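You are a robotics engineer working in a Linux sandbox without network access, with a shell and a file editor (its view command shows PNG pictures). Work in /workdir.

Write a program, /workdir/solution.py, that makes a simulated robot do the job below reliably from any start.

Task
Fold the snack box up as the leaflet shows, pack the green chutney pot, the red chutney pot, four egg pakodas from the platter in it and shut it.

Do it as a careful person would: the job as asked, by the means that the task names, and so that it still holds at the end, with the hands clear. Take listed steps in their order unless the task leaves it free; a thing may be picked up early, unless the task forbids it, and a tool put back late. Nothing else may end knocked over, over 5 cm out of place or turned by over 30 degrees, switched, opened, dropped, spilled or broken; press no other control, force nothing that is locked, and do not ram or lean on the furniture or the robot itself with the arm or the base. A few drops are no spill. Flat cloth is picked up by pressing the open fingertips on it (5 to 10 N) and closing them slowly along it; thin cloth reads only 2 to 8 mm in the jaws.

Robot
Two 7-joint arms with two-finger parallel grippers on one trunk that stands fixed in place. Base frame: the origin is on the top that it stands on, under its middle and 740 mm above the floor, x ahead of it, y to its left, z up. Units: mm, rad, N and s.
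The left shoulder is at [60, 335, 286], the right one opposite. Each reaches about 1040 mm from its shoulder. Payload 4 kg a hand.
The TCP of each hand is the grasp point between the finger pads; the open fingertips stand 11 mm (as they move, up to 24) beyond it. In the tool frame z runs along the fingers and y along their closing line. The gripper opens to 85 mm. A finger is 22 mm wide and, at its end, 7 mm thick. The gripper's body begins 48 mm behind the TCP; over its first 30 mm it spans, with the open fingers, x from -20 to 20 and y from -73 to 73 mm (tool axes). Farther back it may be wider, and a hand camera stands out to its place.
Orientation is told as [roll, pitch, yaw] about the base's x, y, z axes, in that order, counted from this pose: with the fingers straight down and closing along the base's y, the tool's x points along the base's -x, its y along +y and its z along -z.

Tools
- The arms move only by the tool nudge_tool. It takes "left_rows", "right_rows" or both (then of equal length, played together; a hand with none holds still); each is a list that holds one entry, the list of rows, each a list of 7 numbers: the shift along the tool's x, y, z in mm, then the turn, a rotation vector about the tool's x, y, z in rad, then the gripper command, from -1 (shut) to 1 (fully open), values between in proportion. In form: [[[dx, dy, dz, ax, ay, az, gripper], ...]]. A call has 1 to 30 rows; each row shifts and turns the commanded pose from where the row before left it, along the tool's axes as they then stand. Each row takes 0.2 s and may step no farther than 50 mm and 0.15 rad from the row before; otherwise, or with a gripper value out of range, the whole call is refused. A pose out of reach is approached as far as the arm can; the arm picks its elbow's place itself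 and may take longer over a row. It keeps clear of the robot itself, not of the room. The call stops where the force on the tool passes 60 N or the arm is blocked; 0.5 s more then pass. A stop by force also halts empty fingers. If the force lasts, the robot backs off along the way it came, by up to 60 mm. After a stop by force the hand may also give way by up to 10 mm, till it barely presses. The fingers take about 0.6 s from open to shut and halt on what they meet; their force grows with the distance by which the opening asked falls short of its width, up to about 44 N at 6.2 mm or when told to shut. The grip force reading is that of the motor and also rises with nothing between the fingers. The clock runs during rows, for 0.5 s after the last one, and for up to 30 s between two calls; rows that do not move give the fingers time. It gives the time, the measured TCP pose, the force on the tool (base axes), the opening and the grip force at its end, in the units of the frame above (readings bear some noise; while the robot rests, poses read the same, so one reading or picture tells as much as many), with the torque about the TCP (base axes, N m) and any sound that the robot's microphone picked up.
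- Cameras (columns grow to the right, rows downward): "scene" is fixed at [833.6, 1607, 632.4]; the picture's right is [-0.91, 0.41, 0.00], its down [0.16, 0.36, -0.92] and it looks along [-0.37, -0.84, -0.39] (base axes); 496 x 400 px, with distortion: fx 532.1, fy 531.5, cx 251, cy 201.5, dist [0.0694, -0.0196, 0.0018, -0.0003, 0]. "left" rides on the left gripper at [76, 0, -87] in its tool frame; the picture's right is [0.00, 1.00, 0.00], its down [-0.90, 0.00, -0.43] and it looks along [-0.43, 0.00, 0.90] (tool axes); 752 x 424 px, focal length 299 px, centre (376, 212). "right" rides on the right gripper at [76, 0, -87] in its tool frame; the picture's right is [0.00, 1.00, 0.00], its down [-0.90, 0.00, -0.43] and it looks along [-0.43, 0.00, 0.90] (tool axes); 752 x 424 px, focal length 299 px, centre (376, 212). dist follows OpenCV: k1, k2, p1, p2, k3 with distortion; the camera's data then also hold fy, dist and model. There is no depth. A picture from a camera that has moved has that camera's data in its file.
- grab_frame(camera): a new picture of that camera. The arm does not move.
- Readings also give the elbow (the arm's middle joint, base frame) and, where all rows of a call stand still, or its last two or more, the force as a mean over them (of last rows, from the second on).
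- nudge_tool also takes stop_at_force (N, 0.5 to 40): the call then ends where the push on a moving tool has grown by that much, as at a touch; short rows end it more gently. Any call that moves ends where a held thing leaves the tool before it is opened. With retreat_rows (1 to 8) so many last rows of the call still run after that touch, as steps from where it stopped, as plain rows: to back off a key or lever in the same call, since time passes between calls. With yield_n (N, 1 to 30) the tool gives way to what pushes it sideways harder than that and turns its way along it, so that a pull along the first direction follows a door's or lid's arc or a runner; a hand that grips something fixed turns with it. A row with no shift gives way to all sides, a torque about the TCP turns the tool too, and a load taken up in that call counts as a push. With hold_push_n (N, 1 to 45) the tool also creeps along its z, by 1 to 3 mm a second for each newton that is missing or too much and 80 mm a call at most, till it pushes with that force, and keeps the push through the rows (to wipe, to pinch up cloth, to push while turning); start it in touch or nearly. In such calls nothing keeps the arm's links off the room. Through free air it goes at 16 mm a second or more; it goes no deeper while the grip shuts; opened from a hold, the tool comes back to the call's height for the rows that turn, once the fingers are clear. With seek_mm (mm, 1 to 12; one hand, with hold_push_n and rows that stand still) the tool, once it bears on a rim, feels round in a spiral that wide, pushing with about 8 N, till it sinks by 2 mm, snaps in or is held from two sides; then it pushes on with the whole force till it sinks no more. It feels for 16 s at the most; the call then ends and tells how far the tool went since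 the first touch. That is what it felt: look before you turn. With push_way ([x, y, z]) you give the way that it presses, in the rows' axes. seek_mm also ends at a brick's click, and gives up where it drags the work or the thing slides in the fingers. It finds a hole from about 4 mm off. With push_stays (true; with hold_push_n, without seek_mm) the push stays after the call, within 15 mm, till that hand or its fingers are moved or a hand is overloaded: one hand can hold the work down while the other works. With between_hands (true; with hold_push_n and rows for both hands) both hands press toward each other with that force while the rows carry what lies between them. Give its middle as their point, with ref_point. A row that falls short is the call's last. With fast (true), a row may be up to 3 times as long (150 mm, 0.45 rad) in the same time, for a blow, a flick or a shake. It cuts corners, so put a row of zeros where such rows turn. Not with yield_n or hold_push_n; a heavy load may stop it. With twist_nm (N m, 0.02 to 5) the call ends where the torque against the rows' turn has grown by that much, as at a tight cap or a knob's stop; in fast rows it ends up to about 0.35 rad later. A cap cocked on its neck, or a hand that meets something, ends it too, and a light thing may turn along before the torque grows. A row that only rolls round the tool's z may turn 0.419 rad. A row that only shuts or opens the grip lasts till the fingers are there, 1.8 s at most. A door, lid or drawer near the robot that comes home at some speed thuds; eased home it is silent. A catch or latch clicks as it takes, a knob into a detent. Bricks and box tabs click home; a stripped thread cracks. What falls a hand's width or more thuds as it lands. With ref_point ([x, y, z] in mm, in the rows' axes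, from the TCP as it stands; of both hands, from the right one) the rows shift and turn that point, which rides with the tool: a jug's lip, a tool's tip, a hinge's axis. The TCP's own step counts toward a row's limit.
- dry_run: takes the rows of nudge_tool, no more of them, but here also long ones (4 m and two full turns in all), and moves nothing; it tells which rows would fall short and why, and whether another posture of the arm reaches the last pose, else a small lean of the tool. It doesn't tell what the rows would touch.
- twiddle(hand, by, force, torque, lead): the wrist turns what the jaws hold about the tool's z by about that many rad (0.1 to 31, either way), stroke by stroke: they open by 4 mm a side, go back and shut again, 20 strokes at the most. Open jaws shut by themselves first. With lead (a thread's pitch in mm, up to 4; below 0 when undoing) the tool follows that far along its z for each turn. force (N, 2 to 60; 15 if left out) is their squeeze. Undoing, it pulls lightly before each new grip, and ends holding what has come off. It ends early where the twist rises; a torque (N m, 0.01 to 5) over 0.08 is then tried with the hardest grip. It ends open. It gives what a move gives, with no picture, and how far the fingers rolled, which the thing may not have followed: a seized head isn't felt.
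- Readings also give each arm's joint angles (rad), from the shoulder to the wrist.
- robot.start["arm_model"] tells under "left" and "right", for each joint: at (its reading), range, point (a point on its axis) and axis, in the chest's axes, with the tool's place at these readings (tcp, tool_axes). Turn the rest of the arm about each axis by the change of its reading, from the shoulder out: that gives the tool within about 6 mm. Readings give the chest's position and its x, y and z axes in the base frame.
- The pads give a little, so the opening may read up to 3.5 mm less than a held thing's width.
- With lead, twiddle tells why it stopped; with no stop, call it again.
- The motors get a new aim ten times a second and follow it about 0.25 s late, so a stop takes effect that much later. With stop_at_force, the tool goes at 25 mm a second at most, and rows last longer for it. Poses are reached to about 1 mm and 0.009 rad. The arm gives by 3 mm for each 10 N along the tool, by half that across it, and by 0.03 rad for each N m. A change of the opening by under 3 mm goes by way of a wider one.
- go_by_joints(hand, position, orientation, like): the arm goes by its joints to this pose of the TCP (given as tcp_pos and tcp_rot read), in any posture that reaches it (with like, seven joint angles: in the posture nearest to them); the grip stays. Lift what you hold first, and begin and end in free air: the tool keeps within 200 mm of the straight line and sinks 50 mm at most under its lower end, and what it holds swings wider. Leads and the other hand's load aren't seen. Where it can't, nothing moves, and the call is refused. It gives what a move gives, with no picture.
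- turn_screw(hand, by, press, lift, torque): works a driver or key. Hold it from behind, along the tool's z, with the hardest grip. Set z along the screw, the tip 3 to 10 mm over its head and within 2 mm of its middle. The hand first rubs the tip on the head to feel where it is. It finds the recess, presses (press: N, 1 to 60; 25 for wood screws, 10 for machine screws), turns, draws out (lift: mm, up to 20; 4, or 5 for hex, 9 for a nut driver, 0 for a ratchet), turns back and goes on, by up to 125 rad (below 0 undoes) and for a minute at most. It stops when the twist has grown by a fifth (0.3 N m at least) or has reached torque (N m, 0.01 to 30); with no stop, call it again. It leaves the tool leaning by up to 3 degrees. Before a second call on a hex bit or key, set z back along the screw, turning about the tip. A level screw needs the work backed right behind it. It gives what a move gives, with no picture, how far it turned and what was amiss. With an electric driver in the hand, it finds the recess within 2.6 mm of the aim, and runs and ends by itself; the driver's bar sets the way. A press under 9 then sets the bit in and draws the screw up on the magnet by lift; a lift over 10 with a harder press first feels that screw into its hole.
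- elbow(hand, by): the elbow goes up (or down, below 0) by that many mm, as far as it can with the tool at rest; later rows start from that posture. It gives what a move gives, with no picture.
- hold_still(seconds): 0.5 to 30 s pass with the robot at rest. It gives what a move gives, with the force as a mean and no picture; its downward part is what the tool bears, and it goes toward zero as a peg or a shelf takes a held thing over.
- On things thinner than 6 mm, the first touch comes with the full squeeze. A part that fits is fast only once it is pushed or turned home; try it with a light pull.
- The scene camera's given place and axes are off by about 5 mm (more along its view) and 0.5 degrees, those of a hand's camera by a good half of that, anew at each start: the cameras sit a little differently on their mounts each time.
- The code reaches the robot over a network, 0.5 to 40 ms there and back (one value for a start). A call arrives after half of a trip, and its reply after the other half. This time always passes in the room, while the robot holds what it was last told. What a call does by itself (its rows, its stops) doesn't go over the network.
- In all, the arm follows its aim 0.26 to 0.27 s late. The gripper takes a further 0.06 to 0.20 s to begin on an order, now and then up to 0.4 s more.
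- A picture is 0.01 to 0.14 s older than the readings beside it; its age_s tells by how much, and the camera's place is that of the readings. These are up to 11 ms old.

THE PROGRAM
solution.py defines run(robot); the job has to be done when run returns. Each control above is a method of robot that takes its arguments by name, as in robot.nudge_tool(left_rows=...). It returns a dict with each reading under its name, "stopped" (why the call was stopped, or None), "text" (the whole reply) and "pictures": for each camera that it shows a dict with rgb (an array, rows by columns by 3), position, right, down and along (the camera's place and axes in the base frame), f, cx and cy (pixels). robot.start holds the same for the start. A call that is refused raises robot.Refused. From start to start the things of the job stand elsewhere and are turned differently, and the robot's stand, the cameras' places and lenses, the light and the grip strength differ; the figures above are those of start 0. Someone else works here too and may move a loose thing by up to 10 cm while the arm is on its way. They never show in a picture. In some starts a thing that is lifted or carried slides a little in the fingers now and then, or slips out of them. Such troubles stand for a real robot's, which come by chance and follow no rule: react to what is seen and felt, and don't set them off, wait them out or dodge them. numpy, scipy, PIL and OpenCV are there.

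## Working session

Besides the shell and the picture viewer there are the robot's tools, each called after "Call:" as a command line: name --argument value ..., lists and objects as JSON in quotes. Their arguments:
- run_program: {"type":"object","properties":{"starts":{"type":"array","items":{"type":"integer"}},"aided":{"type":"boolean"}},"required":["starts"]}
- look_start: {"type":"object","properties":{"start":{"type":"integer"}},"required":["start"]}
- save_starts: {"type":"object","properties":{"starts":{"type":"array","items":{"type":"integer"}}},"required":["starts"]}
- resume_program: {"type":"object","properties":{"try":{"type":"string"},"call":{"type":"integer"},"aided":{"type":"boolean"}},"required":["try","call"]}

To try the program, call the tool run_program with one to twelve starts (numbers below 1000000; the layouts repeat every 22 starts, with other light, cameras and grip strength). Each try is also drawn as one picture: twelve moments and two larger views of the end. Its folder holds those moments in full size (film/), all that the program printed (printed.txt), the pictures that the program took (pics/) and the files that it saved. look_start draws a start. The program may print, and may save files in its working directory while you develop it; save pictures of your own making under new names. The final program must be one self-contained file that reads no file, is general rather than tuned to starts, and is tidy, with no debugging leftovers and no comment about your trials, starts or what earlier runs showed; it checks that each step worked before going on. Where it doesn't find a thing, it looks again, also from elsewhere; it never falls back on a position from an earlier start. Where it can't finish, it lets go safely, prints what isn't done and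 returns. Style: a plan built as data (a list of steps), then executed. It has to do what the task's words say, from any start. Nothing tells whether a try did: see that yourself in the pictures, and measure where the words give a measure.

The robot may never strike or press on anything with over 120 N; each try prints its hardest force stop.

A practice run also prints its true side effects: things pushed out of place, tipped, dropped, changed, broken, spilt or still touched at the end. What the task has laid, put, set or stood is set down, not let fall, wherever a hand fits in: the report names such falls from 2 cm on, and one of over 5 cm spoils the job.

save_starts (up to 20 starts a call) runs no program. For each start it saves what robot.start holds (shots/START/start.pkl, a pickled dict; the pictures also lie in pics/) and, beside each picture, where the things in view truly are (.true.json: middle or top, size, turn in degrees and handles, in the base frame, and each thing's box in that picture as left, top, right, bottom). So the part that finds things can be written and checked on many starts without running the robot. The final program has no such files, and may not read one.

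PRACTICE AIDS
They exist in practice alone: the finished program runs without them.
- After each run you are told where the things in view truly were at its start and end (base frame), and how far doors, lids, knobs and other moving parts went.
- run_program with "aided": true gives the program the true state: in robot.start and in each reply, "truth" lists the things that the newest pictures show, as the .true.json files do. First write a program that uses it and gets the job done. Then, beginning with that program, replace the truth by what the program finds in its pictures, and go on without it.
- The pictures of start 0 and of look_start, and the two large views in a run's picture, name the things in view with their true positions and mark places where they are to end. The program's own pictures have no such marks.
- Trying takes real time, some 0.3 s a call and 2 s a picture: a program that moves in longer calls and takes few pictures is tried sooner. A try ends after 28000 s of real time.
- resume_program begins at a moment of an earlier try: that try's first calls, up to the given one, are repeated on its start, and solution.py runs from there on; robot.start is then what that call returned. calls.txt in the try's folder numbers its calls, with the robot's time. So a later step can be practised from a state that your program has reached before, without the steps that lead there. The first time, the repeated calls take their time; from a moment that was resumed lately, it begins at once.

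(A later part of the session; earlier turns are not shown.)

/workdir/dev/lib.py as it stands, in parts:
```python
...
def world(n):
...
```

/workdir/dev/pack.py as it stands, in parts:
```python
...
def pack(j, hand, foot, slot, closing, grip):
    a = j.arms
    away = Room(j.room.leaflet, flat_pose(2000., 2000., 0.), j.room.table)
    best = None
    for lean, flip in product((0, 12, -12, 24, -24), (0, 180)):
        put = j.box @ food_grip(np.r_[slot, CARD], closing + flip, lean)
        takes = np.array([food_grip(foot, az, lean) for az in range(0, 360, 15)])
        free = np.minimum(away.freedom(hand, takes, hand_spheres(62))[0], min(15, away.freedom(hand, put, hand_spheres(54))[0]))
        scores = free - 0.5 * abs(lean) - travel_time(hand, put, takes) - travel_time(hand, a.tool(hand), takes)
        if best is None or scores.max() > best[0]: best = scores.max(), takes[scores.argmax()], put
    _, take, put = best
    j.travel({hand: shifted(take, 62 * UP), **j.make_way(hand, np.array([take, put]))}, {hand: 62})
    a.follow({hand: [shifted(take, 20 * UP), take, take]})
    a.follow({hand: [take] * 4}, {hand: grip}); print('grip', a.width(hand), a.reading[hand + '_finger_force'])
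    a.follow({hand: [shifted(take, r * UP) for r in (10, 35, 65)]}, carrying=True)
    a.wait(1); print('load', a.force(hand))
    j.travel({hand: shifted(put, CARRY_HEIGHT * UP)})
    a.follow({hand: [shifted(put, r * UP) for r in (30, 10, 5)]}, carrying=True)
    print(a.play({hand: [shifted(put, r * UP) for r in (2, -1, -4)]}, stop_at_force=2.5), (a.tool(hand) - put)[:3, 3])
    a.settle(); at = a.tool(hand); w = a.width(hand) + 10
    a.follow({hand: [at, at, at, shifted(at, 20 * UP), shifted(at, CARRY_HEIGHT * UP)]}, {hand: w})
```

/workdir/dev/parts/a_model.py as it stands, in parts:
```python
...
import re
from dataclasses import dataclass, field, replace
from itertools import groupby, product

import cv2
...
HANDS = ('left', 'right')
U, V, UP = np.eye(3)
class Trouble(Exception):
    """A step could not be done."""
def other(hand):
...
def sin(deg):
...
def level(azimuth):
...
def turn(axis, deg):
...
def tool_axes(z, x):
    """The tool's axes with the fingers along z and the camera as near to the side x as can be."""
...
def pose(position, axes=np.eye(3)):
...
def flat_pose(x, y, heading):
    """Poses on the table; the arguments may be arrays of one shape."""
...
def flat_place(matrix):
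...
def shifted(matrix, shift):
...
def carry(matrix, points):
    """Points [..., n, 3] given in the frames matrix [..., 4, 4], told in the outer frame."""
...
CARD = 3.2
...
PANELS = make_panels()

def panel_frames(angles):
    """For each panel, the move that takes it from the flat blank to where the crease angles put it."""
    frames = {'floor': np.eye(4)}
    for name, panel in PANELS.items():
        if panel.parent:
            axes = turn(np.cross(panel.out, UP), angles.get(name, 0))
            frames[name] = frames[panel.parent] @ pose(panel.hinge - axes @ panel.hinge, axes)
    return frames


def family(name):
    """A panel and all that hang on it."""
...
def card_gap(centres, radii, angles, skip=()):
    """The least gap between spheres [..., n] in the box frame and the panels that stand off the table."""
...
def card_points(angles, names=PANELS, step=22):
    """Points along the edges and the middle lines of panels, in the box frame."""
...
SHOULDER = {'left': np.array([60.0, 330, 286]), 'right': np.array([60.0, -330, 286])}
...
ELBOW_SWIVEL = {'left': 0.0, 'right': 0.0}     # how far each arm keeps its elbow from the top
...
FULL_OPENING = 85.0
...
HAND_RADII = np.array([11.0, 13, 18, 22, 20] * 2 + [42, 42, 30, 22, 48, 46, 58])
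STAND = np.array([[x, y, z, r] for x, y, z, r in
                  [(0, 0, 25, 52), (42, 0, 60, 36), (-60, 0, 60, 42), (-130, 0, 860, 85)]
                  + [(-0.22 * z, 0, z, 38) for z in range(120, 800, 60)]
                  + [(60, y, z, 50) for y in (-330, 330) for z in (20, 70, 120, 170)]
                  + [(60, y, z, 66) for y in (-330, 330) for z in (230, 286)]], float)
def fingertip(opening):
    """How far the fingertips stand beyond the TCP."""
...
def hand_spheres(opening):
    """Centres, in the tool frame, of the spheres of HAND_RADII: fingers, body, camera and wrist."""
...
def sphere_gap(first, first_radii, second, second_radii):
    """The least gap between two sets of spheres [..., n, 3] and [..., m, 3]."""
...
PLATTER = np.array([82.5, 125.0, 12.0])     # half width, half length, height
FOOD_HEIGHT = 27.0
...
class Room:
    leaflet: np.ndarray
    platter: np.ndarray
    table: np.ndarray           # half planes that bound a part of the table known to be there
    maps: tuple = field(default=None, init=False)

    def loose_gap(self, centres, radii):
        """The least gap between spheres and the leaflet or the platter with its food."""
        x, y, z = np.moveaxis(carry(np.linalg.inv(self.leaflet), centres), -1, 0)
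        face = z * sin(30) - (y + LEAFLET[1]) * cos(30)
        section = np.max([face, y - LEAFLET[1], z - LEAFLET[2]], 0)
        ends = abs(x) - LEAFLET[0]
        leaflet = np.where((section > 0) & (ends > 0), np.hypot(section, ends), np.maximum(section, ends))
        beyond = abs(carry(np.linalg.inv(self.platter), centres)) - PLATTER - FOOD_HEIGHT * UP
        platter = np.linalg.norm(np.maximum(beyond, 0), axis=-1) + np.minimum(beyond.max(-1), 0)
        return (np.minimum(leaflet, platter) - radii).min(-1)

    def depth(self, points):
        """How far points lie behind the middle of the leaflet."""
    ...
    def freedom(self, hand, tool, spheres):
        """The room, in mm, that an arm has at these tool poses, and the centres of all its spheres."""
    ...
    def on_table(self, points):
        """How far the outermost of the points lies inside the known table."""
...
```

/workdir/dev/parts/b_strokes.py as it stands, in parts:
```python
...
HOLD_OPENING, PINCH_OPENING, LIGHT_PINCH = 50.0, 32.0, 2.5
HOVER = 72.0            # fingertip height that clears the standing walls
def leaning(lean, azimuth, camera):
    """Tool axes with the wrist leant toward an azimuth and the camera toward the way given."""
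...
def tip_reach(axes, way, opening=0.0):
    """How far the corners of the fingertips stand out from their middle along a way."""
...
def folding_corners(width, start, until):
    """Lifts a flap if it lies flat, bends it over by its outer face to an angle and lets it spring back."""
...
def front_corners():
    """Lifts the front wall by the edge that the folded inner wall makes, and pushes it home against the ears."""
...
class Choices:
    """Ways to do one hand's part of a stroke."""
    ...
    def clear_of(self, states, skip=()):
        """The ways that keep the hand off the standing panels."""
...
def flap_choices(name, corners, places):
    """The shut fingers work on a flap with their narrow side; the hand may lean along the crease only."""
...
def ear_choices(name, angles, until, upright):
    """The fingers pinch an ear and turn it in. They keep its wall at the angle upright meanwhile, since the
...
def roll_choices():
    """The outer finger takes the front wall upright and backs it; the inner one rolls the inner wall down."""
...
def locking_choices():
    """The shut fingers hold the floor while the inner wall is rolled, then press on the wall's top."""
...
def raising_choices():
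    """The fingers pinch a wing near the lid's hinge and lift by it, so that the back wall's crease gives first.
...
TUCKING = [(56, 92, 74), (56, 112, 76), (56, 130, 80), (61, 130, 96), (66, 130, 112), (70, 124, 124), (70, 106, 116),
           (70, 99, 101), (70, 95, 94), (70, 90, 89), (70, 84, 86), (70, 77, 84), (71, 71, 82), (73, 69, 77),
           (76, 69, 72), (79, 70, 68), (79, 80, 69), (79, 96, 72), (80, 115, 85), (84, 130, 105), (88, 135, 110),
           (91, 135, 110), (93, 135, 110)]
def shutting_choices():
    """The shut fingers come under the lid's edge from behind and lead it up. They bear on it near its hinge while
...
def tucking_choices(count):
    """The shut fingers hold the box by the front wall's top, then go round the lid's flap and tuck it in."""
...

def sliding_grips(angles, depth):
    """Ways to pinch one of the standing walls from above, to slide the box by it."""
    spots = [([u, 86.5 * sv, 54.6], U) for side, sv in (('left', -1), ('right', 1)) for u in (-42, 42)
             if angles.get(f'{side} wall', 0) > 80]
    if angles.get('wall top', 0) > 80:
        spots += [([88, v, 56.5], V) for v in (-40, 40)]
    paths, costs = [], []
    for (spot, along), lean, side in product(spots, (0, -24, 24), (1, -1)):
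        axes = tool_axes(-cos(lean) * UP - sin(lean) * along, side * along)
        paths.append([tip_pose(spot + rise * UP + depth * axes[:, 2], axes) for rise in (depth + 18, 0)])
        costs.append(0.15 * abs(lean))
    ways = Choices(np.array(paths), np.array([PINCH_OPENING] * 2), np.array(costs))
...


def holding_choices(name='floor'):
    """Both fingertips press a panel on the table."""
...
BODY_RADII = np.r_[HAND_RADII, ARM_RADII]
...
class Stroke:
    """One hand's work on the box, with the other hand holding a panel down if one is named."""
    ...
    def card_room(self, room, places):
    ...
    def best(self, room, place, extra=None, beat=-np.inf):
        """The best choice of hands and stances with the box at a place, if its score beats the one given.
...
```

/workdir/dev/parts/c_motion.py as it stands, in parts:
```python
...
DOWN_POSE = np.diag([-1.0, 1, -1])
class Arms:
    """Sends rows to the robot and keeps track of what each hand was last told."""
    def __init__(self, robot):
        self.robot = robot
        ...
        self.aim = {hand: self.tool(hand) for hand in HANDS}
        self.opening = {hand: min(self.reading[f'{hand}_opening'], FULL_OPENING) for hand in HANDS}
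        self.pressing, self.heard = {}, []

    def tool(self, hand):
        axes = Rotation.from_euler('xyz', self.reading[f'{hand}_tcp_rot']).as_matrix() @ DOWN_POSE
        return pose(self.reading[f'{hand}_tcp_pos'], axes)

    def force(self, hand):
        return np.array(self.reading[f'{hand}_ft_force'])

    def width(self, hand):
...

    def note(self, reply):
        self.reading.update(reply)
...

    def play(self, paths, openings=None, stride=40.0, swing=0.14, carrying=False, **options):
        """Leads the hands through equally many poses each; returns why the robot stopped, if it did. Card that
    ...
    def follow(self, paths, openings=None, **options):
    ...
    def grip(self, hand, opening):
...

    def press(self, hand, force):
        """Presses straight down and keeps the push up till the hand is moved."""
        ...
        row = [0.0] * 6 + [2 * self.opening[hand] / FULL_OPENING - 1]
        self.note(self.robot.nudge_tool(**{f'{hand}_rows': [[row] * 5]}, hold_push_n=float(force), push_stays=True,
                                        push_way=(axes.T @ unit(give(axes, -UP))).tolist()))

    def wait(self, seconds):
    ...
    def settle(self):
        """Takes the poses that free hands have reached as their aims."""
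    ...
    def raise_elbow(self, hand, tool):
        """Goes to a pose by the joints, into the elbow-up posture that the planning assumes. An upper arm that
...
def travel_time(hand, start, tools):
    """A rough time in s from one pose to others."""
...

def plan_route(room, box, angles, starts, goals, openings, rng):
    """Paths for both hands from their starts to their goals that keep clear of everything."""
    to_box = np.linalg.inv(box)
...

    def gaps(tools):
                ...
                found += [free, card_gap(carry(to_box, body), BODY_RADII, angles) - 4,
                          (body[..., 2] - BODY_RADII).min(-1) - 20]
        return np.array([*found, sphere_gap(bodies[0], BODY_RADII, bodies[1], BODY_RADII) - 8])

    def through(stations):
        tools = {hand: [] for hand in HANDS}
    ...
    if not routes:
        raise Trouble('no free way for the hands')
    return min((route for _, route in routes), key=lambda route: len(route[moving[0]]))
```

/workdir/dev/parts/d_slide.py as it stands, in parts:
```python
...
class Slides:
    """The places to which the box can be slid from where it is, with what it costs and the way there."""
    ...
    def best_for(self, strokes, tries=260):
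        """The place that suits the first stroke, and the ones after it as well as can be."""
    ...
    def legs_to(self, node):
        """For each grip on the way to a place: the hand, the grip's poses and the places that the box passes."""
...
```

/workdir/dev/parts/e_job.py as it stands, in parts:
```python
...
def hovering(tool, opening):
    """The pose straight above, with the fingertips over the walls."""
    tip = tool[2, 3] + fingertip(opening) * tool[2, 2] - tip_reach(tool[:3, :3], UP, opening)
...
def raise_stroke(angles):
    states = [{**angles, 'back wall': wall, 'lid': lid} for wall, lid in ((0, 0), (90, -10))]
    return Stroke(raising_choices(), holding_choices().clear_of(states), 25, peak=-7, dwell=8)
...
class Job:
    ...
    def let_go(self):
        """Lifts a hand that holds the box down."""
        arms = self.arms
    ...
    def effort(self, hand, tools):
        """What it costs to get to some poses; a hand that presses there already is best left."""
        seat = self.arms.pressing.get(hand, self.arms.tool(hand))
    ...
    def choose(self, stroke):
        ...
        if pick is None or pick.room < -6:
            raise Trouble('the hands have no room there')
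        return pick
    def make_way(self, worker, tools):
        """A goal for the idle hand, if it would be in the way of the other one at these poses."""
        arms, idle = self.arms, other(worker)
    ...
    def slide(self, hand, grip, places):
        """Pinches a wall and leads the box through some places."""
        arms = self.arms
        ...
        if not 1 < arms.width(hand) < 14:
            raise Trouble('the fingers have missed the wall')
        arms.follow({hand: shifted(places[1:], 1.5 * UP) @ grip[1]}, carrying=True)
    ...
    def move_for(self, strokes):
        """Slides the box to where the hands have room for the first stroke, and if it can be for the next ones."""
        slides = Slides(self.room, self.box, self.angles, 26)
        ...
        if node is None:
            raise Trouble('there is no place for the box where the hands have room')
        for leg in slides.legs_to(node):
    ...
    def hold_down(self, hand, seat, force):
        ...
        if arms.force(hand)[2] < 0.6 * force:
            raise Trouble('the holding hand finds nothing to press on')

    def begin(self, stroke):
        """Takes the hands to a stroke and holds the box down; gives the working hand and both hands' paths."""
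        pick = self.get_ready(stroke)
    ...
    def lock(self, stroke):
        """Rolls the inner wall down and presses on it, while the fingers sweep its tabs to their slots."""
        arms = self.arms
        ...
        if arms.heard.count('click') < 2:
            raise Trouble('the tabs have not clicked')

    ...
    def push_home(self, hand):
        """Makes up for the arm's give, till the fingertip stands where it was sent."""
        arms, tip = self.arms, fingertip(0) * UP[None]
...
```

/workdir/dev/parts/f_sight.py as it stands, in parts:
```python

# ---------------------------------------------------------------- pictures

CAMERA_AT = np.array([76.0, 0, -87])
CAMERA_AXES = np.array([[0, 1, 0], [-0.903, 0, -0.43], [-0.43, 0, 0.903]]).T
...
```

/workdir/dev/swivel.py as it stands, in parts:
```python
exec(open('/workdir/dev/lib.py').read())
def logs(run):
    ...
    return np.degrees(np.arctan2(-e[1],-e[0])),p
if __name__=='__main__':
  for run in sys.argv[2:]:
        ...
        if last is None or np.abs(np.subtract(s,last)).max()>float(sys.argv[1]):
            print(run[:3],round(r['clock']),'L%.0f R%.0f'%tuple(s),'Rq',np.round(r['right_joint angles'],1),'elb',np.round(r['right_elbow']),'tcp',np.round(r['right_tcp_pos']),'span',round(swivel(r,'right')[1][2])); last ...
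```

```bash
cd /workdir; git init -q . 2>/dev/null; printf 'runs\nshots\npics\nstart0\n*.png\n__pycache__\n' > .gitignore; git add -A >/dev/null; git -c user.name=a -c user.email=a@b commit -qm "parts before flow" 
mv dev/parts/f_sight.py dev/parts/e_sight.py; git mv dev/parts/e_job.py dev/parts/g_job.py
cat > dev/parts/f_steps.py <<'E'


# ---------------------------------------------------------------- the steps

FRONT_EARS = {'left front ear', 'right front ear'}
SLOTS = np.array([(u, v, CARD) for u in (-53, -3, 46) for v in (-34, 34)])     # where the food is set


def underlay(*names):
    """Points that must lie on the table for work on these panels."""
    outlines = [PANELS[name].outline for name in names]
    return np.vstack([outline.mean(0) + 0.7 * (outline - outline.mean(0)) for outline in outlines])


def swept(name, states):
    return np.vstack([card_points(angles, family(name)) for angles in states])


def flap_stroke(name, corners, states, held, force, places, **more):
    work = flap_choices(name, corners, places).clear_of(states, family(name) | FRONT_EARS)
    return Stroke(work, holding_choices(held).clear_of(states), force, np.cross(PANELS[name].out, UP),
                  sweep=swept(name, states[:1]), support=underlay(held, name), **more)


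def fold_stroke(name, angles, until, dwell):
    held = 'lid' if PANELS[name].parent == 'lid' else 'floor'
    places = (-20, 0, 20) if held == 'lid' else (-50, -25, 0, 25, 50)
    states = [angles, {**angles, name: 90}, {**angles, name: min(until, 150)}]
    corners = folding_corners(PANELS[name].width, angles.get(name, 0), until)
    return flap_stroke(name, corners, states, held, 38, places, peak=-5, dwell=dwell)


def ear_stroke(name, angles):
    states = [{**angles, name: angle} for angle in (angles.get(name, 0), 20, 90)]
    work = ear_choices(name, angles, 142, 84 if 'front' in name else 90).clear_of(states, {name, PANELS[name].parent})
    return Stroke(work, holding_choices().clear_of(states), 20, peak=-6, dwell=8, sweep=swept(name, states))


def front_stroke(name, angles):
    states = [angles, {**angles, name: 90}]
    return flap_stroke(name, front_corners(), states, 'floor', 35, (-40, -20, 0, 20, 40), peak=-6, dwell=8)


def lock_stroke(name, angles):
    front = family(name) | FRONT_EARS
    return Stroke(roll_choices().clear_of([angles], front), locking_choices().clear_of([angles], front), 25)


def raise_stroke(name, angles):
    states = [{**angles, name: wall, 'lid': lid} for wall, lid in ((0, 0), (45, -5), (90, -10))]
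    return Stroke(raising_choices(), holding_choices().clear_of(states), 25, peak=-7, dwell=8,
                  sweep=swept(name, states))


def shut_stroke(name, angles):
    work = shutting_choices()
    states = [{**angles, 'back wall': wall, name: 0} for wall in (20, 50)]
    return Stroke(work, tucking_choices(len(work.openings)), 20, dwell=8, sweep=swept(name, states))


@dataclass
class Fold:
    """A step of the folding. It has worked if its panel then stands between the angles low and high."""
    title: str
    panel: str
    maker: object           # (panel, angles) -> Stroke
    action: str             # the method of Job that plays the stroke
    low: float
    usual: float
    high: float
    others: dict = field(default_factory=dict)      # the angles at which it usually leaves other panels

    def after(self, angles):
        return {**angles, **self.others, self.panel: self.usual}

    def done(self, angles):
        return self.low <= angles.get(self.panel, 0) <= self.high


@dataclass
class Pack:
    """A piece of food to be set in the box."""
    title: str
    kind: str
    slot: int


def side_wall(side):
    ears = {f'{side} {end} ear': -44 for end in ('front', 'back')}
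    return Fold(f'raise the {side} wall', f'{side} wall', partial(fold_stroke, until=163, dwell=8), 'perform',
                84, 96, 110, ears)


def ear(side, end):
    return Fold(f'turn the {side} {end} ear in', f'{side} {end} ear', ear_stroke, 'perform', 50, 80, 120,
                {f'{side} wall': 89})


def wing(side):
    return Fold(f'crease the {side} wing', f'{side} wing', partial(fold_stroke, until=150, dwell=8), 'perform',
                84, 88, 100)


# The steps of one entry may be done in any order.
PLAN = [
    [side_wall('left'), side_wall('right')],
    [ear('left', 'front'), ear('right', 'front')],
    [Fold('crease the inner wall', 'inner wall', partial(fold_stroke, until=160, dwell=0), 'perform', 66, 81, 110)],
    [Fold('raise the front wall', 'front wall', front_stroke, 'perform', 40, 54, 95)],
    [Fold('roll the inner wall down till its tabs click', 'front wall', lock_stroke, 'lock', 82, 90, 98,
          {'wall top': 85, 'inner wall': 95, 'left front ear': 90, 'right front ear': 90, 'left wall': 89,
           'right wall': 89})],
    [ear('left', 'back'), ear('right', 'back'), wing('left'), wing('right'),
     Fold("crease the lid's flap", 'lid flap', partial(fold_stroke, until=100, dwell=4), 'perform', 42, 54, 74)],
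    [Fold('raise the back wall', 'back wall', raise_stroke, 'perform', 18, 33, 60, {'lid': -3})],
    [Pack('pack the green chutney pot', 'green', 0)],
    [Pack('pack the red chutney pot', 'red', 1)],
    *([Pack(f'pack egg pakoda {count} of 4', 'pakoda', 1 + count)] for count in (1, 2, 3, 4)),
    [Fold('shut the lid with its flaps inside', 'lid', shut_stroke, 'shut', 86, 91, 98,
          {'back wall': 90, 'lid flap': 90, 'left back ear': 90, 'right back ear': 90})],
]
E
python - <<'E'
p='/workdir/dev/parts/a_model.py'; s=open(p).read()
s=s.replace("from dataclasses import dataclass, field, replace\n","from dataclasses import dataclass, field, replace\nfrom functools import partial\n")
s=s.replace('''def panel_frames(angles):
    """For each panel, the move that takes it from the flat blank to where the crease angles put it."""
    frames = {'floor': np.eye(4)}
    for name, panel in PANELS.items():
        if panel.parent:
            axes = turn(np.cross(panel.out, UP), angles.get(name, 0))
            frames[name] = frames[panel.parent] @ pose(panel.hinge - axes @ panel.hinge, axes)
    return frames
''','''@lru_cache(4000)
def crease_move(name, angle):
    panel = PANELS[name]
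    axes = turn(np.cross(panel.out, UP), angle)
    return pose(panel.hinge - axes @ panel.hinge, axes)


def panel_frames(angles):
    """For each panel, the move that takes it from the flat blank to where the crease angles put it."""
    frames = {'floor': np.eye(4)}
    for name, panel in PANELS.items():
        if panel.parent:
            frames[name] = frames[panel.parent] @ crease_move(name, angles.get(name, 0))
    return frames
''').replace("import partial","import lru_cache, partial")
s=s.replace('''    def loose_gap(self, centres, radii):
        """The least gap between spheres and the leaflet or the platter with its food."""''','''    platter_height: float = PLATTER[2] + FOOD_HEIGHT
    maps: tuple = field(default=None, init=False)

    def loose_gap(self, centres, radii):
        """The least gap between spheres and the leaflet or the platter with its food."""''').replace('''known to be there
    maps: tuple = field(default=None, init=False)

''','''known to be there
''')
s=s.replace("centres)) - PLATTER - FOOD_HEIGHT * UP","centres)) - [*PLATTER[:2], self.platter_height]")
open(p,'w').write(s)
p='/workdir/dev/parts/b_strokes.py'; s=open(p).read()
s=s.replace('''def sliding_grips(''','''def packing_choices(slots):
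    """The fingers set food down at each of some points, closing across the box."""
    paths, costs = [], []
    for lean, side in product((0, -12, 12, -24, 24), (1, -1)):
        axes = turn(V, lean) @ tool_axes(-UP, side * U)
        paths.append([pose(slot + 13 * UP - (13.5 - 9 * abs(sin(lean))) * axes[:, 2], axes) for slot in slots])
        costs.append(0.4 * abs(lean))
    return Choices(np.array(paths), np.full(len(slots), 56.0), np.array(costs))


def sliding_grips(''',1)
open(p,'w').write(s)
E
cat > dev/parts/g_job.py <<'E'


# ---------------------------------------------------------------- the job

CARRY_HEIGHT = 70.0     # how high the food is lifted on its way
FOOD_OPENING = 64.0
ATTEMPTS = 4


def hovering(tool, opening):
    """The pose straight above, with the fingertips over the walls."""
    tip = tool[2, 3] + fingertip(opening) * tool[2, 2] - tip_reach(tool[:3, :3], UP, opening)
    return shifted(tool, max(0, HOVER - tip) * UP)


def displacement(first, second):
    """How far the corners of the box's floor lie apart at two places."""
    corners = PANELS['floor'].outline
    return np.linalg.norm(carry(first, corners) - carry(second, corners), axis=1).max()


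class Job:
    def __init__(self, robot):
        self.arms = Arms(robot)
        self.eyes = Eyes(robot, self.arms)
        self.rng = np.random.default_rng(0)
        self.room = self.box = None
        self.angles, self.packed = {}, {}
        self.todo = [list(steps) for steps in PLAN]

    # ---- getting about

    def travel(self, goals, openings=None, carrying=False):
        arms = self.arms
        arms.settle()
        starts = {hand: arms.tool(hand) for hand in HANDS}
        openings = {**arms.opening, **(openings or {})}
        widest = {hand: max(openings[hand], arms.opening[hand]) for hand in HANDS}
        route = plan_route(self.room, self.box, self.angles, starts, goals, widest, self.rng, carrying)
        if carrying:
            arms.follow(route, openings, carrying=True)
        else:
            arms.follow(route, openings, stride=75, swing=0.3, fast=True)

    def let_go(self):
        """Lifts a hand that holds the box down."""
        arms = self.arms
        for hand, seat in list(arms.pressing.items()):
            del arms.pressing[hand]
            goal = shifted(hovering(shifted(seat, 14 * UP), arms.opening[hand]), 8 * UP)
            for path in ([shifted(seat, 14 * UP), goal], [goal]):
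                arms.settle()
                if arms.tool(hand)[2, 3] < goal[2, 3] - 8:
                    arms.follow({hand: path})

    def back_off(self):
        """Opens fingers that pinch something and lifts both hands off the work."""
        arms = self.arms
        for hand in HANDS:
            if hand not in arms.pressing:
                arms.settle()
                if arms.width(hand) > 1.2 and arms.squeeze(hand) > 4:
                    arms.play({hand: [arms.aim[hand]] * 4}, {hand: min(max(34, arms.width(hand) + 12), FULL_OPENING)})
                arms.play({hand: [hovering(shifted(arms.aim[hand], -15 * UP), arms.opening[hand]) + pose(15 * UP) - np.eye(4)]})
        self.let_go()

    def make_way(self, worker, tools):
        """A goal for the idle hand, if it would be in the way of the other one at these poses."""
        arms, idle = self.arms, other(worker)
        bodies = self.room.freedom(worker, tools, hand_spheres(FULL_OPENING))[1].reshape(-1, 3)
        radii = np.tile(BODY_RADII, len(tools))
        toward = self.box[:3, 3] - SHOULDER[idle]
        azimuths = np.degrees(np.arctan2(toward[1], toward[0])) + np.sign(SHOULDER[idle][1]) * np.arange(-10, 101, 10)
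        spots = np.array([arms.tool(idle)] + [
            pose(SHOULDER[idle] * [1, 1, 0] + reach * level(azimuth) + height * UP, tool_axes(-UP, level(azimuth + roll)))
            for azimuth, reach, height, roll in product(azimuths, range(300, 630, 80), (180, 260, 340), (-70, 0, 70))])
        free, body = self.room.freedom(idle, spots, hand_spheres(arms.opening[idle]))
        apart = sphere_gap(body, BODY_RADII, bodies, radii)
        apart = np.minimum(apart, card_gap(carry(np.linalg.inv(self.box), body), BODY_RADII, self.angles) + 15)
        if apart[0] > 25 and spots[0, 2, 3] > 110:
            return {}
        inside = np.minimum(self.room.on_table(spots[:, None, :3, 3]) + 150, -self.room.depth(spots[:, :3, 3]))
        scores = np.minimum(np.min([free, apart - 25, inside], 0), 15) - 3 * travel_time(idle, spots[0], spots)
        return {idle: spots[1 + scores[1:].argmax()]}

    # ---- looking

    def go_and_view(self, points, hands=HANDS, distances=(280, 350), unlike=()):
        """Takes a free hand to where its camera sees some points well, and tells which hand it is. Views like
        those of the camera poses in unlike count for less."""
        arms, options = self.arms, []
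        for hand in (hand for hand in hands if hand not in arms.pressing):
            tools, costs = viewpoints(hand, points.mean(0), distances)
            free, body = self.room.freedom(hand, tools, hand_spheres(arms.opening[hand]))
            rest = self.room.freedom(other(hand), arms.tool(other(hand)), hand_spheres(arms.width(other(hand))))[1]
            free = np.min([free, sphere_gap(body, BODY_RADII, rest, BODY_RADII) - 10,
                           card_gap(carry(np.linalg.inv(self.box), body), BODY_RADII, self.angles) - 10], 0)
            shares = share_in_view(tools, points, arms.opening[hand], rest)
            scores = 30 * shares - costs - travel_time(hand, arms.tool(hand), tools) + 0.3 * np.minimum(free, 12)
            for camera in unlike:
                scores -= 4 * np.maximum((tools @ CAMERA_POSE)[:, :3, 0] @ camera[:3, 0] + 1, 0) ** 2
            options += [(score, hand, tool) for score, tool in zip(scores[free > 2], tools[free > 2])]
        for _, hand, tool in sorted(options, key=lambda option: -option[0])[:6]:
            try:
                self.travel({hand: tool})
                return hand
            except NoWay:
                continue
        raise Trouble('no hand can get a view of the work')

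    def inspect(self, panels=()):
        """Looks at the box from above, to find its place and the angles of some of its panels."""
        shown = set().union({'floor'}, *(family(name) | {PANELS[name].parent} for name in panels))
        if not panels or 'lid' in shown and 'back wall' in shown:
            shown = set(PANELS)
        views = []
        for attempt in range(ATTEMPTS):
            points = carry(self.box, card_points(self.angles, sorted(shown), 45))
            hand = self.go_and_view(points, distances=(280, 350) if attempt == 0 else (400, 470), unlike=views)
            views.append(self.arms.tool(hand) @ CAMERA_POSE)
            found = self.eyes.find_box([hand, 'scene'], self.room, self.box, self.angles, panels, attempt > 0)
            if found:
                self.box, self.angles = found
                return
            self.let_go()
        raise Trouble('the box is not to be seen')

    def glance(self):
        """Makes sure from where the hands hover that the box has not been moved."""
        place = self.eyes.track_box(self.room, self.box, self.angles)
        if place is None or displacement(place, self.box) > 12:
            raise Trouble('the box is not where it was')
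        self.box = place

    # ---- sliding the box

    def slide(self, hand, grip, places):
        """Pinches a wall and leads the box through some places."""
        arms = self.arms
        self.let_go()
        goals = {hand: hovering(self.box @ grip[0], PINCH_OPENING), **self.make_way(hand, places[::3] @ grip[1])}
        self.travel(goals, {hand: PINCH_OPENING})
        self.glance()
        arms.follow({hand: self.box @ grip[[0, 1, 1]]})
        arms.grip(hand, 0)
        if not 1 < arms.width(hand) < 14:
            raise Trouble('the fingers have missed the wall')
        try:
            arms.follow({hand: shifted(places[1:], 1.5 * UP) @ grip[1]}, carrying=True)
        finally:
            self.box = flat_pose(*flat_place(arms.tool(hand) @ np.linalg.inv(grip[1])))
        arms.follow({hand: self.box @ grip[[1, 1, 1, 1, 0]]}, {hand: [0, 18, 18, 18, 18]})

    def move_for(self, strokes):
        """Slides the box to where the hands have room for the first stroke, and if it can be for the next ones."""
        slides = Slides(self.room, self.box, self.angles, 18 if self.packed else 26)
        node = slides.best_for(strokes)
        if node is None:
            raise Trouble('there is no place for the box where the hands have room')
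        for leg in slides.legs_to(node):
            self.slide(*leg)
            self.inspect()

    def stroke_for(self, step, angles):
        if isinstance(step, Fold):
            return step.maker(step.panel, angles)
        spots = carry(self.room.platter, np.array(list(product((-40, 40), (-80, 80), [25]))))
        tools = np.array([[pose(spot, leaning(lean, azimuth, level(azimuth + 90))) for spot in spots]
                          for lean, azimuth in product((0, 20), range(0, 360, 30))])
        bare = replace(self.room, platter_height=-99)
        reach = {hand: bare.freedom(hand, tools, hand_spheres(FOOD_OPENING))[0].max(0).min() for hand in HANDS}
        return Stroke(packing_choices(SLOTS), hands=[hand for hand in HANDS if reach[hand] >= min(0, max(reach.values()))])

    def strokes_ahead(self, step):
        """The strokes for a step and for the next ones, as the box will stand by then."""
        steps = [step] + [later for steps in self.todo for later in steps if later is not step]
        steps = [now for before, now in zip([None] + steps, steps) if not isinstance(before, Pack) or isinstance(now, Fold)]
        angles, strokes = self.angles, []
        for later in steps[:5]:
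            strokes.append(self.stroke_for(later, angles))
            angles = later.after(angles) if isinstance(later, Fold) else angles
        return strokes

    def room_for(self, step):
        pick = self.stroke_for(step, self.angles).best(self.room, self.box, self.effort)
        return (pick.room > 1, pick.score) if pick else (False, -np.inf)

    # ---- strokes

    def effort(self, hand, tools):
        """What it costs to get to some poses; a hand that presses there already is best left."""
        seat = self.arms.pressing.get(hand, self.arms.tool(hand))
        stays = abs(tools - seat)[:, :3].max(1) @ [40, 40, 40, 1] < 6
        return np.where(stays, -3, 1.5 * travel_time(hand, seat, tools))

    def hold_down(self, hand, seat, force):
        arms = self.arms
        if hand not in arms.pressing:
            arms.settle()
            arms.follow({hand: [shifted(seat, rise * UP) for rise in (12, 4, -2)]})
            arms.pressing[hand] = seat
        if abs(arms.force(hand)[2] - force) > 0.15 * force:
            arms.press(hand, force)
        if arms.force(hand)[2] < 0.6 * force:
            raise Trouble('the holding hand finds nothing to press on')

    def begin(self, stroke):
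        """Takes the hands to a stroke and holds the box down; gives the working hand and both hands' paths."""
        pick = stroke.best(self.room, self.box, self.effort)
        if pick is None or pick.room < -6:
            raise Trouble('the hands have no room there')
        worker, holder = pick.hand, other(pick.hand)
        work, hold = stroke.work.paths[pick.work], stroke.hold.paths[pick.hold]
        openings = {worker: stroke.work.openings[0]}
        goals = {worker: hovering(self.box @ work[0], openings[worker])}
        if holder in self.arms.pressing and self.effort(holder, self.box @ hold[:1])[0] < 0:
            self.travel(goals, openings)
        else:
            self.let_go()
            openings[holder] = stroke.hold.openings[0]
            self.travel({**goals, holder: hovering(self.box @ hold[0], openings[holder])}, openings)
            self.glance()
        self.hold_down(holder, self.box @ hold[0], stroke.force)
        return worker, self.box @ work, self.box @ hold

    def perform(self, stroke):
        """Plays a stroke up to its peak, lets the crease set there and plays the rest."""
        (hand, path, _), openings = self.begin(stroke), stroke.work.openings
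        self.arms.follow({hand: path[:stroke.peak]}, {hand: openings[:stroke.peak]})
        if not openings.any():
            self.push_home(hand)
        if stroke.dwell:
            self.arms.wait(stroke.dwell)
        self.arms.follow({hand: path[stroke.peak:]}, {hand: openings[stroke.peak:]})

    def push_home(self, hand):
        """Makes up for the arm's give, till the fingertip stands where it was sent."""
        arms, tip = self.arms, fingertip(0) * UP[None]
        wanted = carry(arms.aim[hand], tip)[0]
        for _ in range(3):
            missing = wanted - carry(arms.tool(hand), tip)[0]
            if np.linalg.norm(missing) < 1.8 or np.linalg.norm(arms.force(hand)) > 28:
                break
            arms.follow({hand: [shifted(arms.aim[hand], 1.3 * missing)]})

    def lock(self, stroke):
        """Rolls the inner wall down and presses on it, while the fingers sweep its tabs to their slots."""
        arms = self.arms
        fork, path, holds = self.begin(stroke)
        presser = other(fork)
        arms.heard.clear()
        arms.follow({fork: path}, {fork: stroke.work.openings})
        self.let_go()
        self.travel({presser: shifted(holds[-1], 22 * UP)})
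        self.hold_down(presser, holds[-1], 37)
        for opening in (7.5, 4, 15, 6, 0, 15, 5, 15, 0, 15):
            if arms.heard.count('click') < 2:
                arms.grip(fork, opening)
        arms.grip(fork, 34)
        self.let_go()
        arms.follow({fork: [shifted(path[-1], rise * UP) for rise in (20, 56)]})
        if arms.heard.count('click') < 2:
            raise Trouble('the tabs have not clicked')

    def shut(self, stroke):
        """Leads the lid over and presses it home; the other hand holds the box, then tucks the flap in."""
        arms = self.arms
        pusher, path, tucks = self.begin(stroke)
        tucker, handover = other(pusher), len(path) - len(TUCKING) - 3
        arms.follow({pusher: path[:handover]})
        del arms.pressing[tucker]
        arms.settle()
        arms.follow({tucker: [shifted(arms.tool(tucker), 24 * UP)]})
        arms.settle()
        arms.follow({pusher: path[handover:-3], tucker: tucks[handover:-3]}, stride=12)
        arms.wait(stroke.dwell)
        arms.follow({pusher: path[-3:]})

    def fold(self, step):
        getattr(self, step.action)(self.stroke_for(step, self.angles))
        self.angles = step.after(self.angles)
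        self.inspect([step.panel])
        if not step.done(self.angles):
            raise Trouble(f'the {step.panel} stands at {self.angles[step.panel]:.0f} degrees')

    # ---- the food

    def find_food(self, kind):
        """Where a piece of a kind stands that is not yet packed."""
        views = []
        for attempt in range(ATTEMPTS):
            corners = carry(self.room.platter, np.array(list(product((-1, 0, 1), (-1, 0, 1), [1]))) * PLATTER)
            hand = self.go_and_view(corners, distances=(280, 350) if attempt == 0 else (420, 490), unlike=views)
            views.append(self.arms.tool(hand) @ CAMERA_POSE)
            self.room, pieces = self.eyes.find_food(hand, self.room, self.box)
            for index, (what, foot) in enumerate(pieces):
                if what == kind:
                    return foot, np.array([spot for _, spot in pieces[:index] + pieces[index + 1:]]).reshape(-1, 3)
        raise Trouble(f'no {kind} piece is to be seen')

    def food_grips(self, foot, neighbours, slot):
        """The hand, and its poses for taking a piece of food and for setting it down at a slot in the box."""
        ways, options = packing_choices(SLOTS[[slot]]), []
        bare = replace(self.room, platter_height=-99)
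        stands = np.array([pose(foot, turn(UP, azimuth)) @ pose(-SLOTS[slot]) for azimuth in range(0, 360, 10)])
        puts, takes = self.box @ ways.keys, stands @ ways.keys
        for hand in HANDS:
            free, body = bare.freedom(hand, takes, hand_spheres(FOOD_OPENING))
            free = np.min([free, card_gap(carry(np.linalg.inv(self.box), body), BODY_RADII, self.angles) + 8], 0)
            if len(neighbours):
                free = np.minimum(free, sphere_gap(body[..., :10, :], HAND_RADII[:10], neighbours + 13 * UP, 14))
            free = np.minimum(np.minimum(free, bare.freedom(hand, puts, ways.spheres)[0]), 15)
            scores = (free + 3 * np.minimum(free, 0) - ways.costs[:, None] - travel_time(hand, puts, takes)
                      - travel_time(hand, self.arms.tool(hand), takes))
            way, stand = np.unravel_index(scores.argmax(), scores.shape)
            options.append((scores.max(), free[way, stand], hand, takes[way, stand], puts[way, 0]))
        _, free, hand, take, put = max(options, key=lambda option: option[0])
        if free < -8:
            raise Trouble('the food is out of reach')
        return hand, take, put

    def pack(self, step):
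        arms = self.arms
        self.let_go()
        foot, neighbours = self.find_food(step.kind)
        hand, take, put = self.food_grips(foot, neighbours, step.slot)
        self.travel({hand: shifted(take, CARRY_HEIGHT * UP), **self.make_way(hand, np.array([take, put]))},
                    {hand: FOOD_OPENING})
        take = shifted(take, self.eyes.track_food(hand, step.kind, foot) - foot)
        arms.follow({hand: [shifted(take, rise * UP) for rise in (45, 20, 0, 0)]})
        arms.grasp(hand)
        arms.follow({hand: [shifted(take, rise * UP) for rise in (8, 30, CARRY_HEIGHT)]}, carrying=True)
        self.travel({hand: shifted(put, CARRY_HEIGHT * UP)}, carrying=True)
        planned = self.box
        self.glance()
        arms.set_down(hand, self.box @ np.linalg.inv(planned) @ put)
        self.packed[step.slot] = step.kind

    # ---- the whole of it

    def do(self, step):
        """Does a step, with further attempts if it fails."""
        for attempt in range(ATTEMPTS):
            try:
                if attempt:
                    self.back_off()
                    self.inspect([step.panel] if isinstance(step, Fold) else [])
                if not self.room_for(step)[0]:
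                    self.move_for(self.strokes_ahead(step))
                return self.fold(step) if isinstance(step, Fold) else self.pack(step)
            except Trouble as trouble:
                print(f'{step.title}: {trouble}')
        raise Trouble(f'could not {step.title}')

    def work(self):
        while self.todo:
            steps = self.todo[0]
            step = max(steps, key=self.room_for) if len(steps) > 1 else steps[0]
            self.do(step)
            steps.remove(step)
            if not steps:
                self.todo.pop(0)
E
python - <<'E'
p='/workdir/dev/parts/c_motion.py'; s=open(p).read()
s=s.replace('''    def note(self, reply):''','''    def squeeze(self, hand):
        return self.reading[f'{hand}_finger_force']

    def note(self, reply):''')
s=s.replace('''    def press(self, hand, force):''','''    def grasp(self, hand):
        """Shuts the fingers round a piece of food, no harder than it takes to carry it."""
        for opening in (42.5, 38, 34, 30, 24):
            self.grip(hand, opening)
            if self.squeeze(hand) > 11:
                return
        raise Trouble('the fingers have found no food')

    def set_down(self, hand, put):
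        """Lowers a piece till it stands, lets go of it and lifts the hand."""
        self.follow({hand: [shifted(put, rise * UP) for rise in (40, 16)]}, carrying=True)
        self.play({hand: [shifted(put, rise * UP) for rise in (10, 5, 2, -1, -4)]}, stop_at_force=2.5, carrying=True)
        self.settle()
        self.follow({hand: [shifted(self.aim[hand], rise * UP) for rise in (0, 0, 0, 0, 20, 72)]},
                    {hand: self.width(hand) + 10})

    def press(self, hand, force):''')
s=s.replace('''def plan_route(room, box, angles, starts, goals, openings, rng):
    """Paths for both hands from their starts to their goals that keep clear of everything."""''','''class NoWay(Trouble):
    """The hands cannot get there."""


def plan_route(room, box, angles, starts, goals, openings, rng, carrying):
    """Paths for the hands from their starts to their goals that keep clear of everything."""''')
s=s.replace("raise Trouble('no free way for the hands')","raise NoWay('there is no free way for the hands')")
s=s.replace('''                          (body[..., 2] - BODY_RADII).min(-1) - 20]
''','''                          (body[..., 2] - BODY_RADII).min(-1) - 20]
                if carrying:
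                    found.append(card_gap(carry(to_box @ tools[hand], 13 * UP[None]), 22, angles))
''')
open(p,'w').write(s)
E
cat >> dev/parts/e_sight.py <<'E'


CAMERA_POSE = pose(CAMERA_AT, Rotation.from_matrix(CAMERA_AXES).as_matrix())
HALF_VIEW = np.array([1.2, 0.67])       # tangents of a hand camera's half angles of view, less a margin


def viewpoints(hand, target, distances):
    """Tool poses from which the camera sees a point beside the fingers, and what speaks against each."""
    toward = SHOULDER[hand] - target
    azimuth, tools, costs = np.degrees(np.arctan2(toward[1], toward[0])), [], []
    for distance, (lean, side), roll in product(distances, [(0, 0), *product((16, 30), range(0, 360, 60))], range(0, 360, 30)):
        sight = leaning(lean, azimuth + side, level(roll))
        axes = sight @ turn(V, 5)
        tools.append(pose(target - distance * sight[:, 2] - axes @ CAMERA_AT, axes))
        costs.append(0.12 * lean + 0.01 * distance)
    return np.array(tools), np.array(costs)


def hidden(eyes, points, centres, radii):
    """Whether spheres [..., m, 3] stand between cameras [..., 3] and points [n, 3]."""
    rays, centres = points - eyes[..., None, :], centres - eyes[..., None, :]
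    lengths = np.linalg.norm(rays, axis=-1, keepdims=True)
    along = (rays / lengths) @ np.swapaxes(centres, -1, -2)
    return (((centres ** 2).sum(-1)[..., None, :] - along ** 2 < radii ** 2) & (along > 0) & (along < lengths)).any(-1)


def share_in_view(tools, points, opening, other_arm):
    cameras = tools @ CAMERA_POSE
    local = carry(np.linalg.inv(cameras), points)
    framed = (abs(local[..., :2]) < HALF_VIEW * local[..., 2:]).all(-1)
    eyes = cameras[:, :3, 3]
    framed &= ~hidden(eyes, points, carry(tools, hand_spheres(opening)[:11]), HAND_RADII[:11] + 3)
    framed &= ~hidden(eyes, points, np.vstack([other_arm, STAND[:, :3]]), np.r_[BODY_RADII, STAND[:, 3]])
    return framed.mean(-1)
E
cat > dev/fake.py <<'E'
"""kinematic stand-in: planning only"""
exec(open('/workdir/dev/lib.py').read())
class Fake:
    def __init__(s,n):
        s.start=pickle.load(open(f'/workdir/shots/{n%22}/start.pkl','rb')); s.r={k:v for k,v in s.start.items() if k!='pictures'}; s.r['stopped']=None; s.t=0; s.calls=0
        s.T={h:pose(s.r[h+'_tcp_pos'],Rotation.from_euler('xyz',s.r[h+'_tcp_rot']).as_matrix()@DOWN_POSE) for h in HANDS}
    def reply(s):
        for h in HANDS: s.r[h+'_tcp_pos']=s.T[h][:3,3].copy(); s.r[h+'_tcp_rot']=Rotation.from_matrix(s.T[h][:3,:3]@DOWN_POSE).as_euler('xyz')
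        s.calls+=1; s.r['heard']='click'; return dict(s.r)
    def nudge_tool(s,**k):
        for h in HANDS:
            if h+'_rows' in k:
                rows=k[h+'_rows'][0]
                for r in rows: s.T[h]=s.T[h]@pose(r[:3],Rotation.from_rotvec(r[3:6]).as_matrix())
                w=(r[6]+1)*42.5; s.r[h+'_opening']=max(w,3) ; s.r[h+'_finger_force']=20 if w<43 else 0; s.r[h+'_ft_force']=[0,0,k.get('hold_push_n',0)]
        s.t+=0.2*len(rows)+0.5; return s.reply()
    def hold_still(s,seconds): s.t+=seconds; return s.reply()
    def go_by_joints(s,hand,position,orientation,like): s.T[hand]=pose(position,Rotation.from_euler('xyz',orientation).as_matrix()@DOWN_POSE); return s.reply()
class Eyes:
    def __init__(s,robot,arms): s.left=[('green',(-39,78)),('red',(39,78))]+[('pakoda',p) for p in product((-39,39),(-82,-6))]
    def find_box(s,cams,room,box,angles,panels,wide): return box,angles
    def track_box(s,room,box,angles): return box
    def find_food(s,hand,room,box): return room,[(k,carry(room.platter,np.array([[*p,12.]]))[0]) for k,p in s.left]
    def track_food(s,hand,kind,foot): s.left.remove(next(x for x in s.left if x[0]==kind)); return foot
def trial(n,seed=0):
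    rb=Fake(n); ELBOW_SWIVEL.update(left=0.,right=0.); j=Job(rb); j.box,j.room=world(n); out=[]; t0=time.time()
    if seed:
        g=np.random.default_rng(seed*100+n)
        for _ in range(200):
            b=shifted(j.box,g.uniform(40,100)*level(g.uniform(0,360))); pts=card_points({})
            if j.room.card_room(b,pts,pts[:0])>0 and j.room.on_table(carry(b,PANELS['floor'].outline))>-30: j.box=b; break
    if rb.start['right_joint angles'][1]<0: j.arms.raise_elbow('right',pose(SHOULDER['right']*[1,1,0]+500*level(75)+330*UP,tool_axes(-UP,level(75))))
    do,sl=j.do,j.slide
    def do2(step): do(step); out.append(''.join(w[0] for w in getattr(step,'panel','p').split()))
    def sl2(h,g,p): sl(h,g,p); out.append(f"[{h[0].upper()}{','.join(str(round(x)) for x in flat_place(j.box))}]")
    j.do,j.slide=do2,sl2
    try: j.work(); res='ok'
    except Trouble as e: res=f'FAIL {e}'
    print(n,res,f'sim {rb.t:.0f}s cpu {time.time()-t0:.0f}s',' '.join(out),flush=True)
if __name__=='__main__':
    for a in sys.argv[1:]: trial(*map(int,a.split(':')))
E
export OMP_NUM_THREADS=1 OPENBLAS_NUM_THREADS=1; timeout 500 python dev/fake.py 8 2>&1 | tail -20
```

```text
8 ok sim 455s cpu 25s rw lw rfe lfe iw fw fw lbe [L206,194,-134] lw lf rbe rw bw [L346,454,-80] p p p p p p lbash: git: command not found
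bash: git: command not found
bash: git: command not found
```

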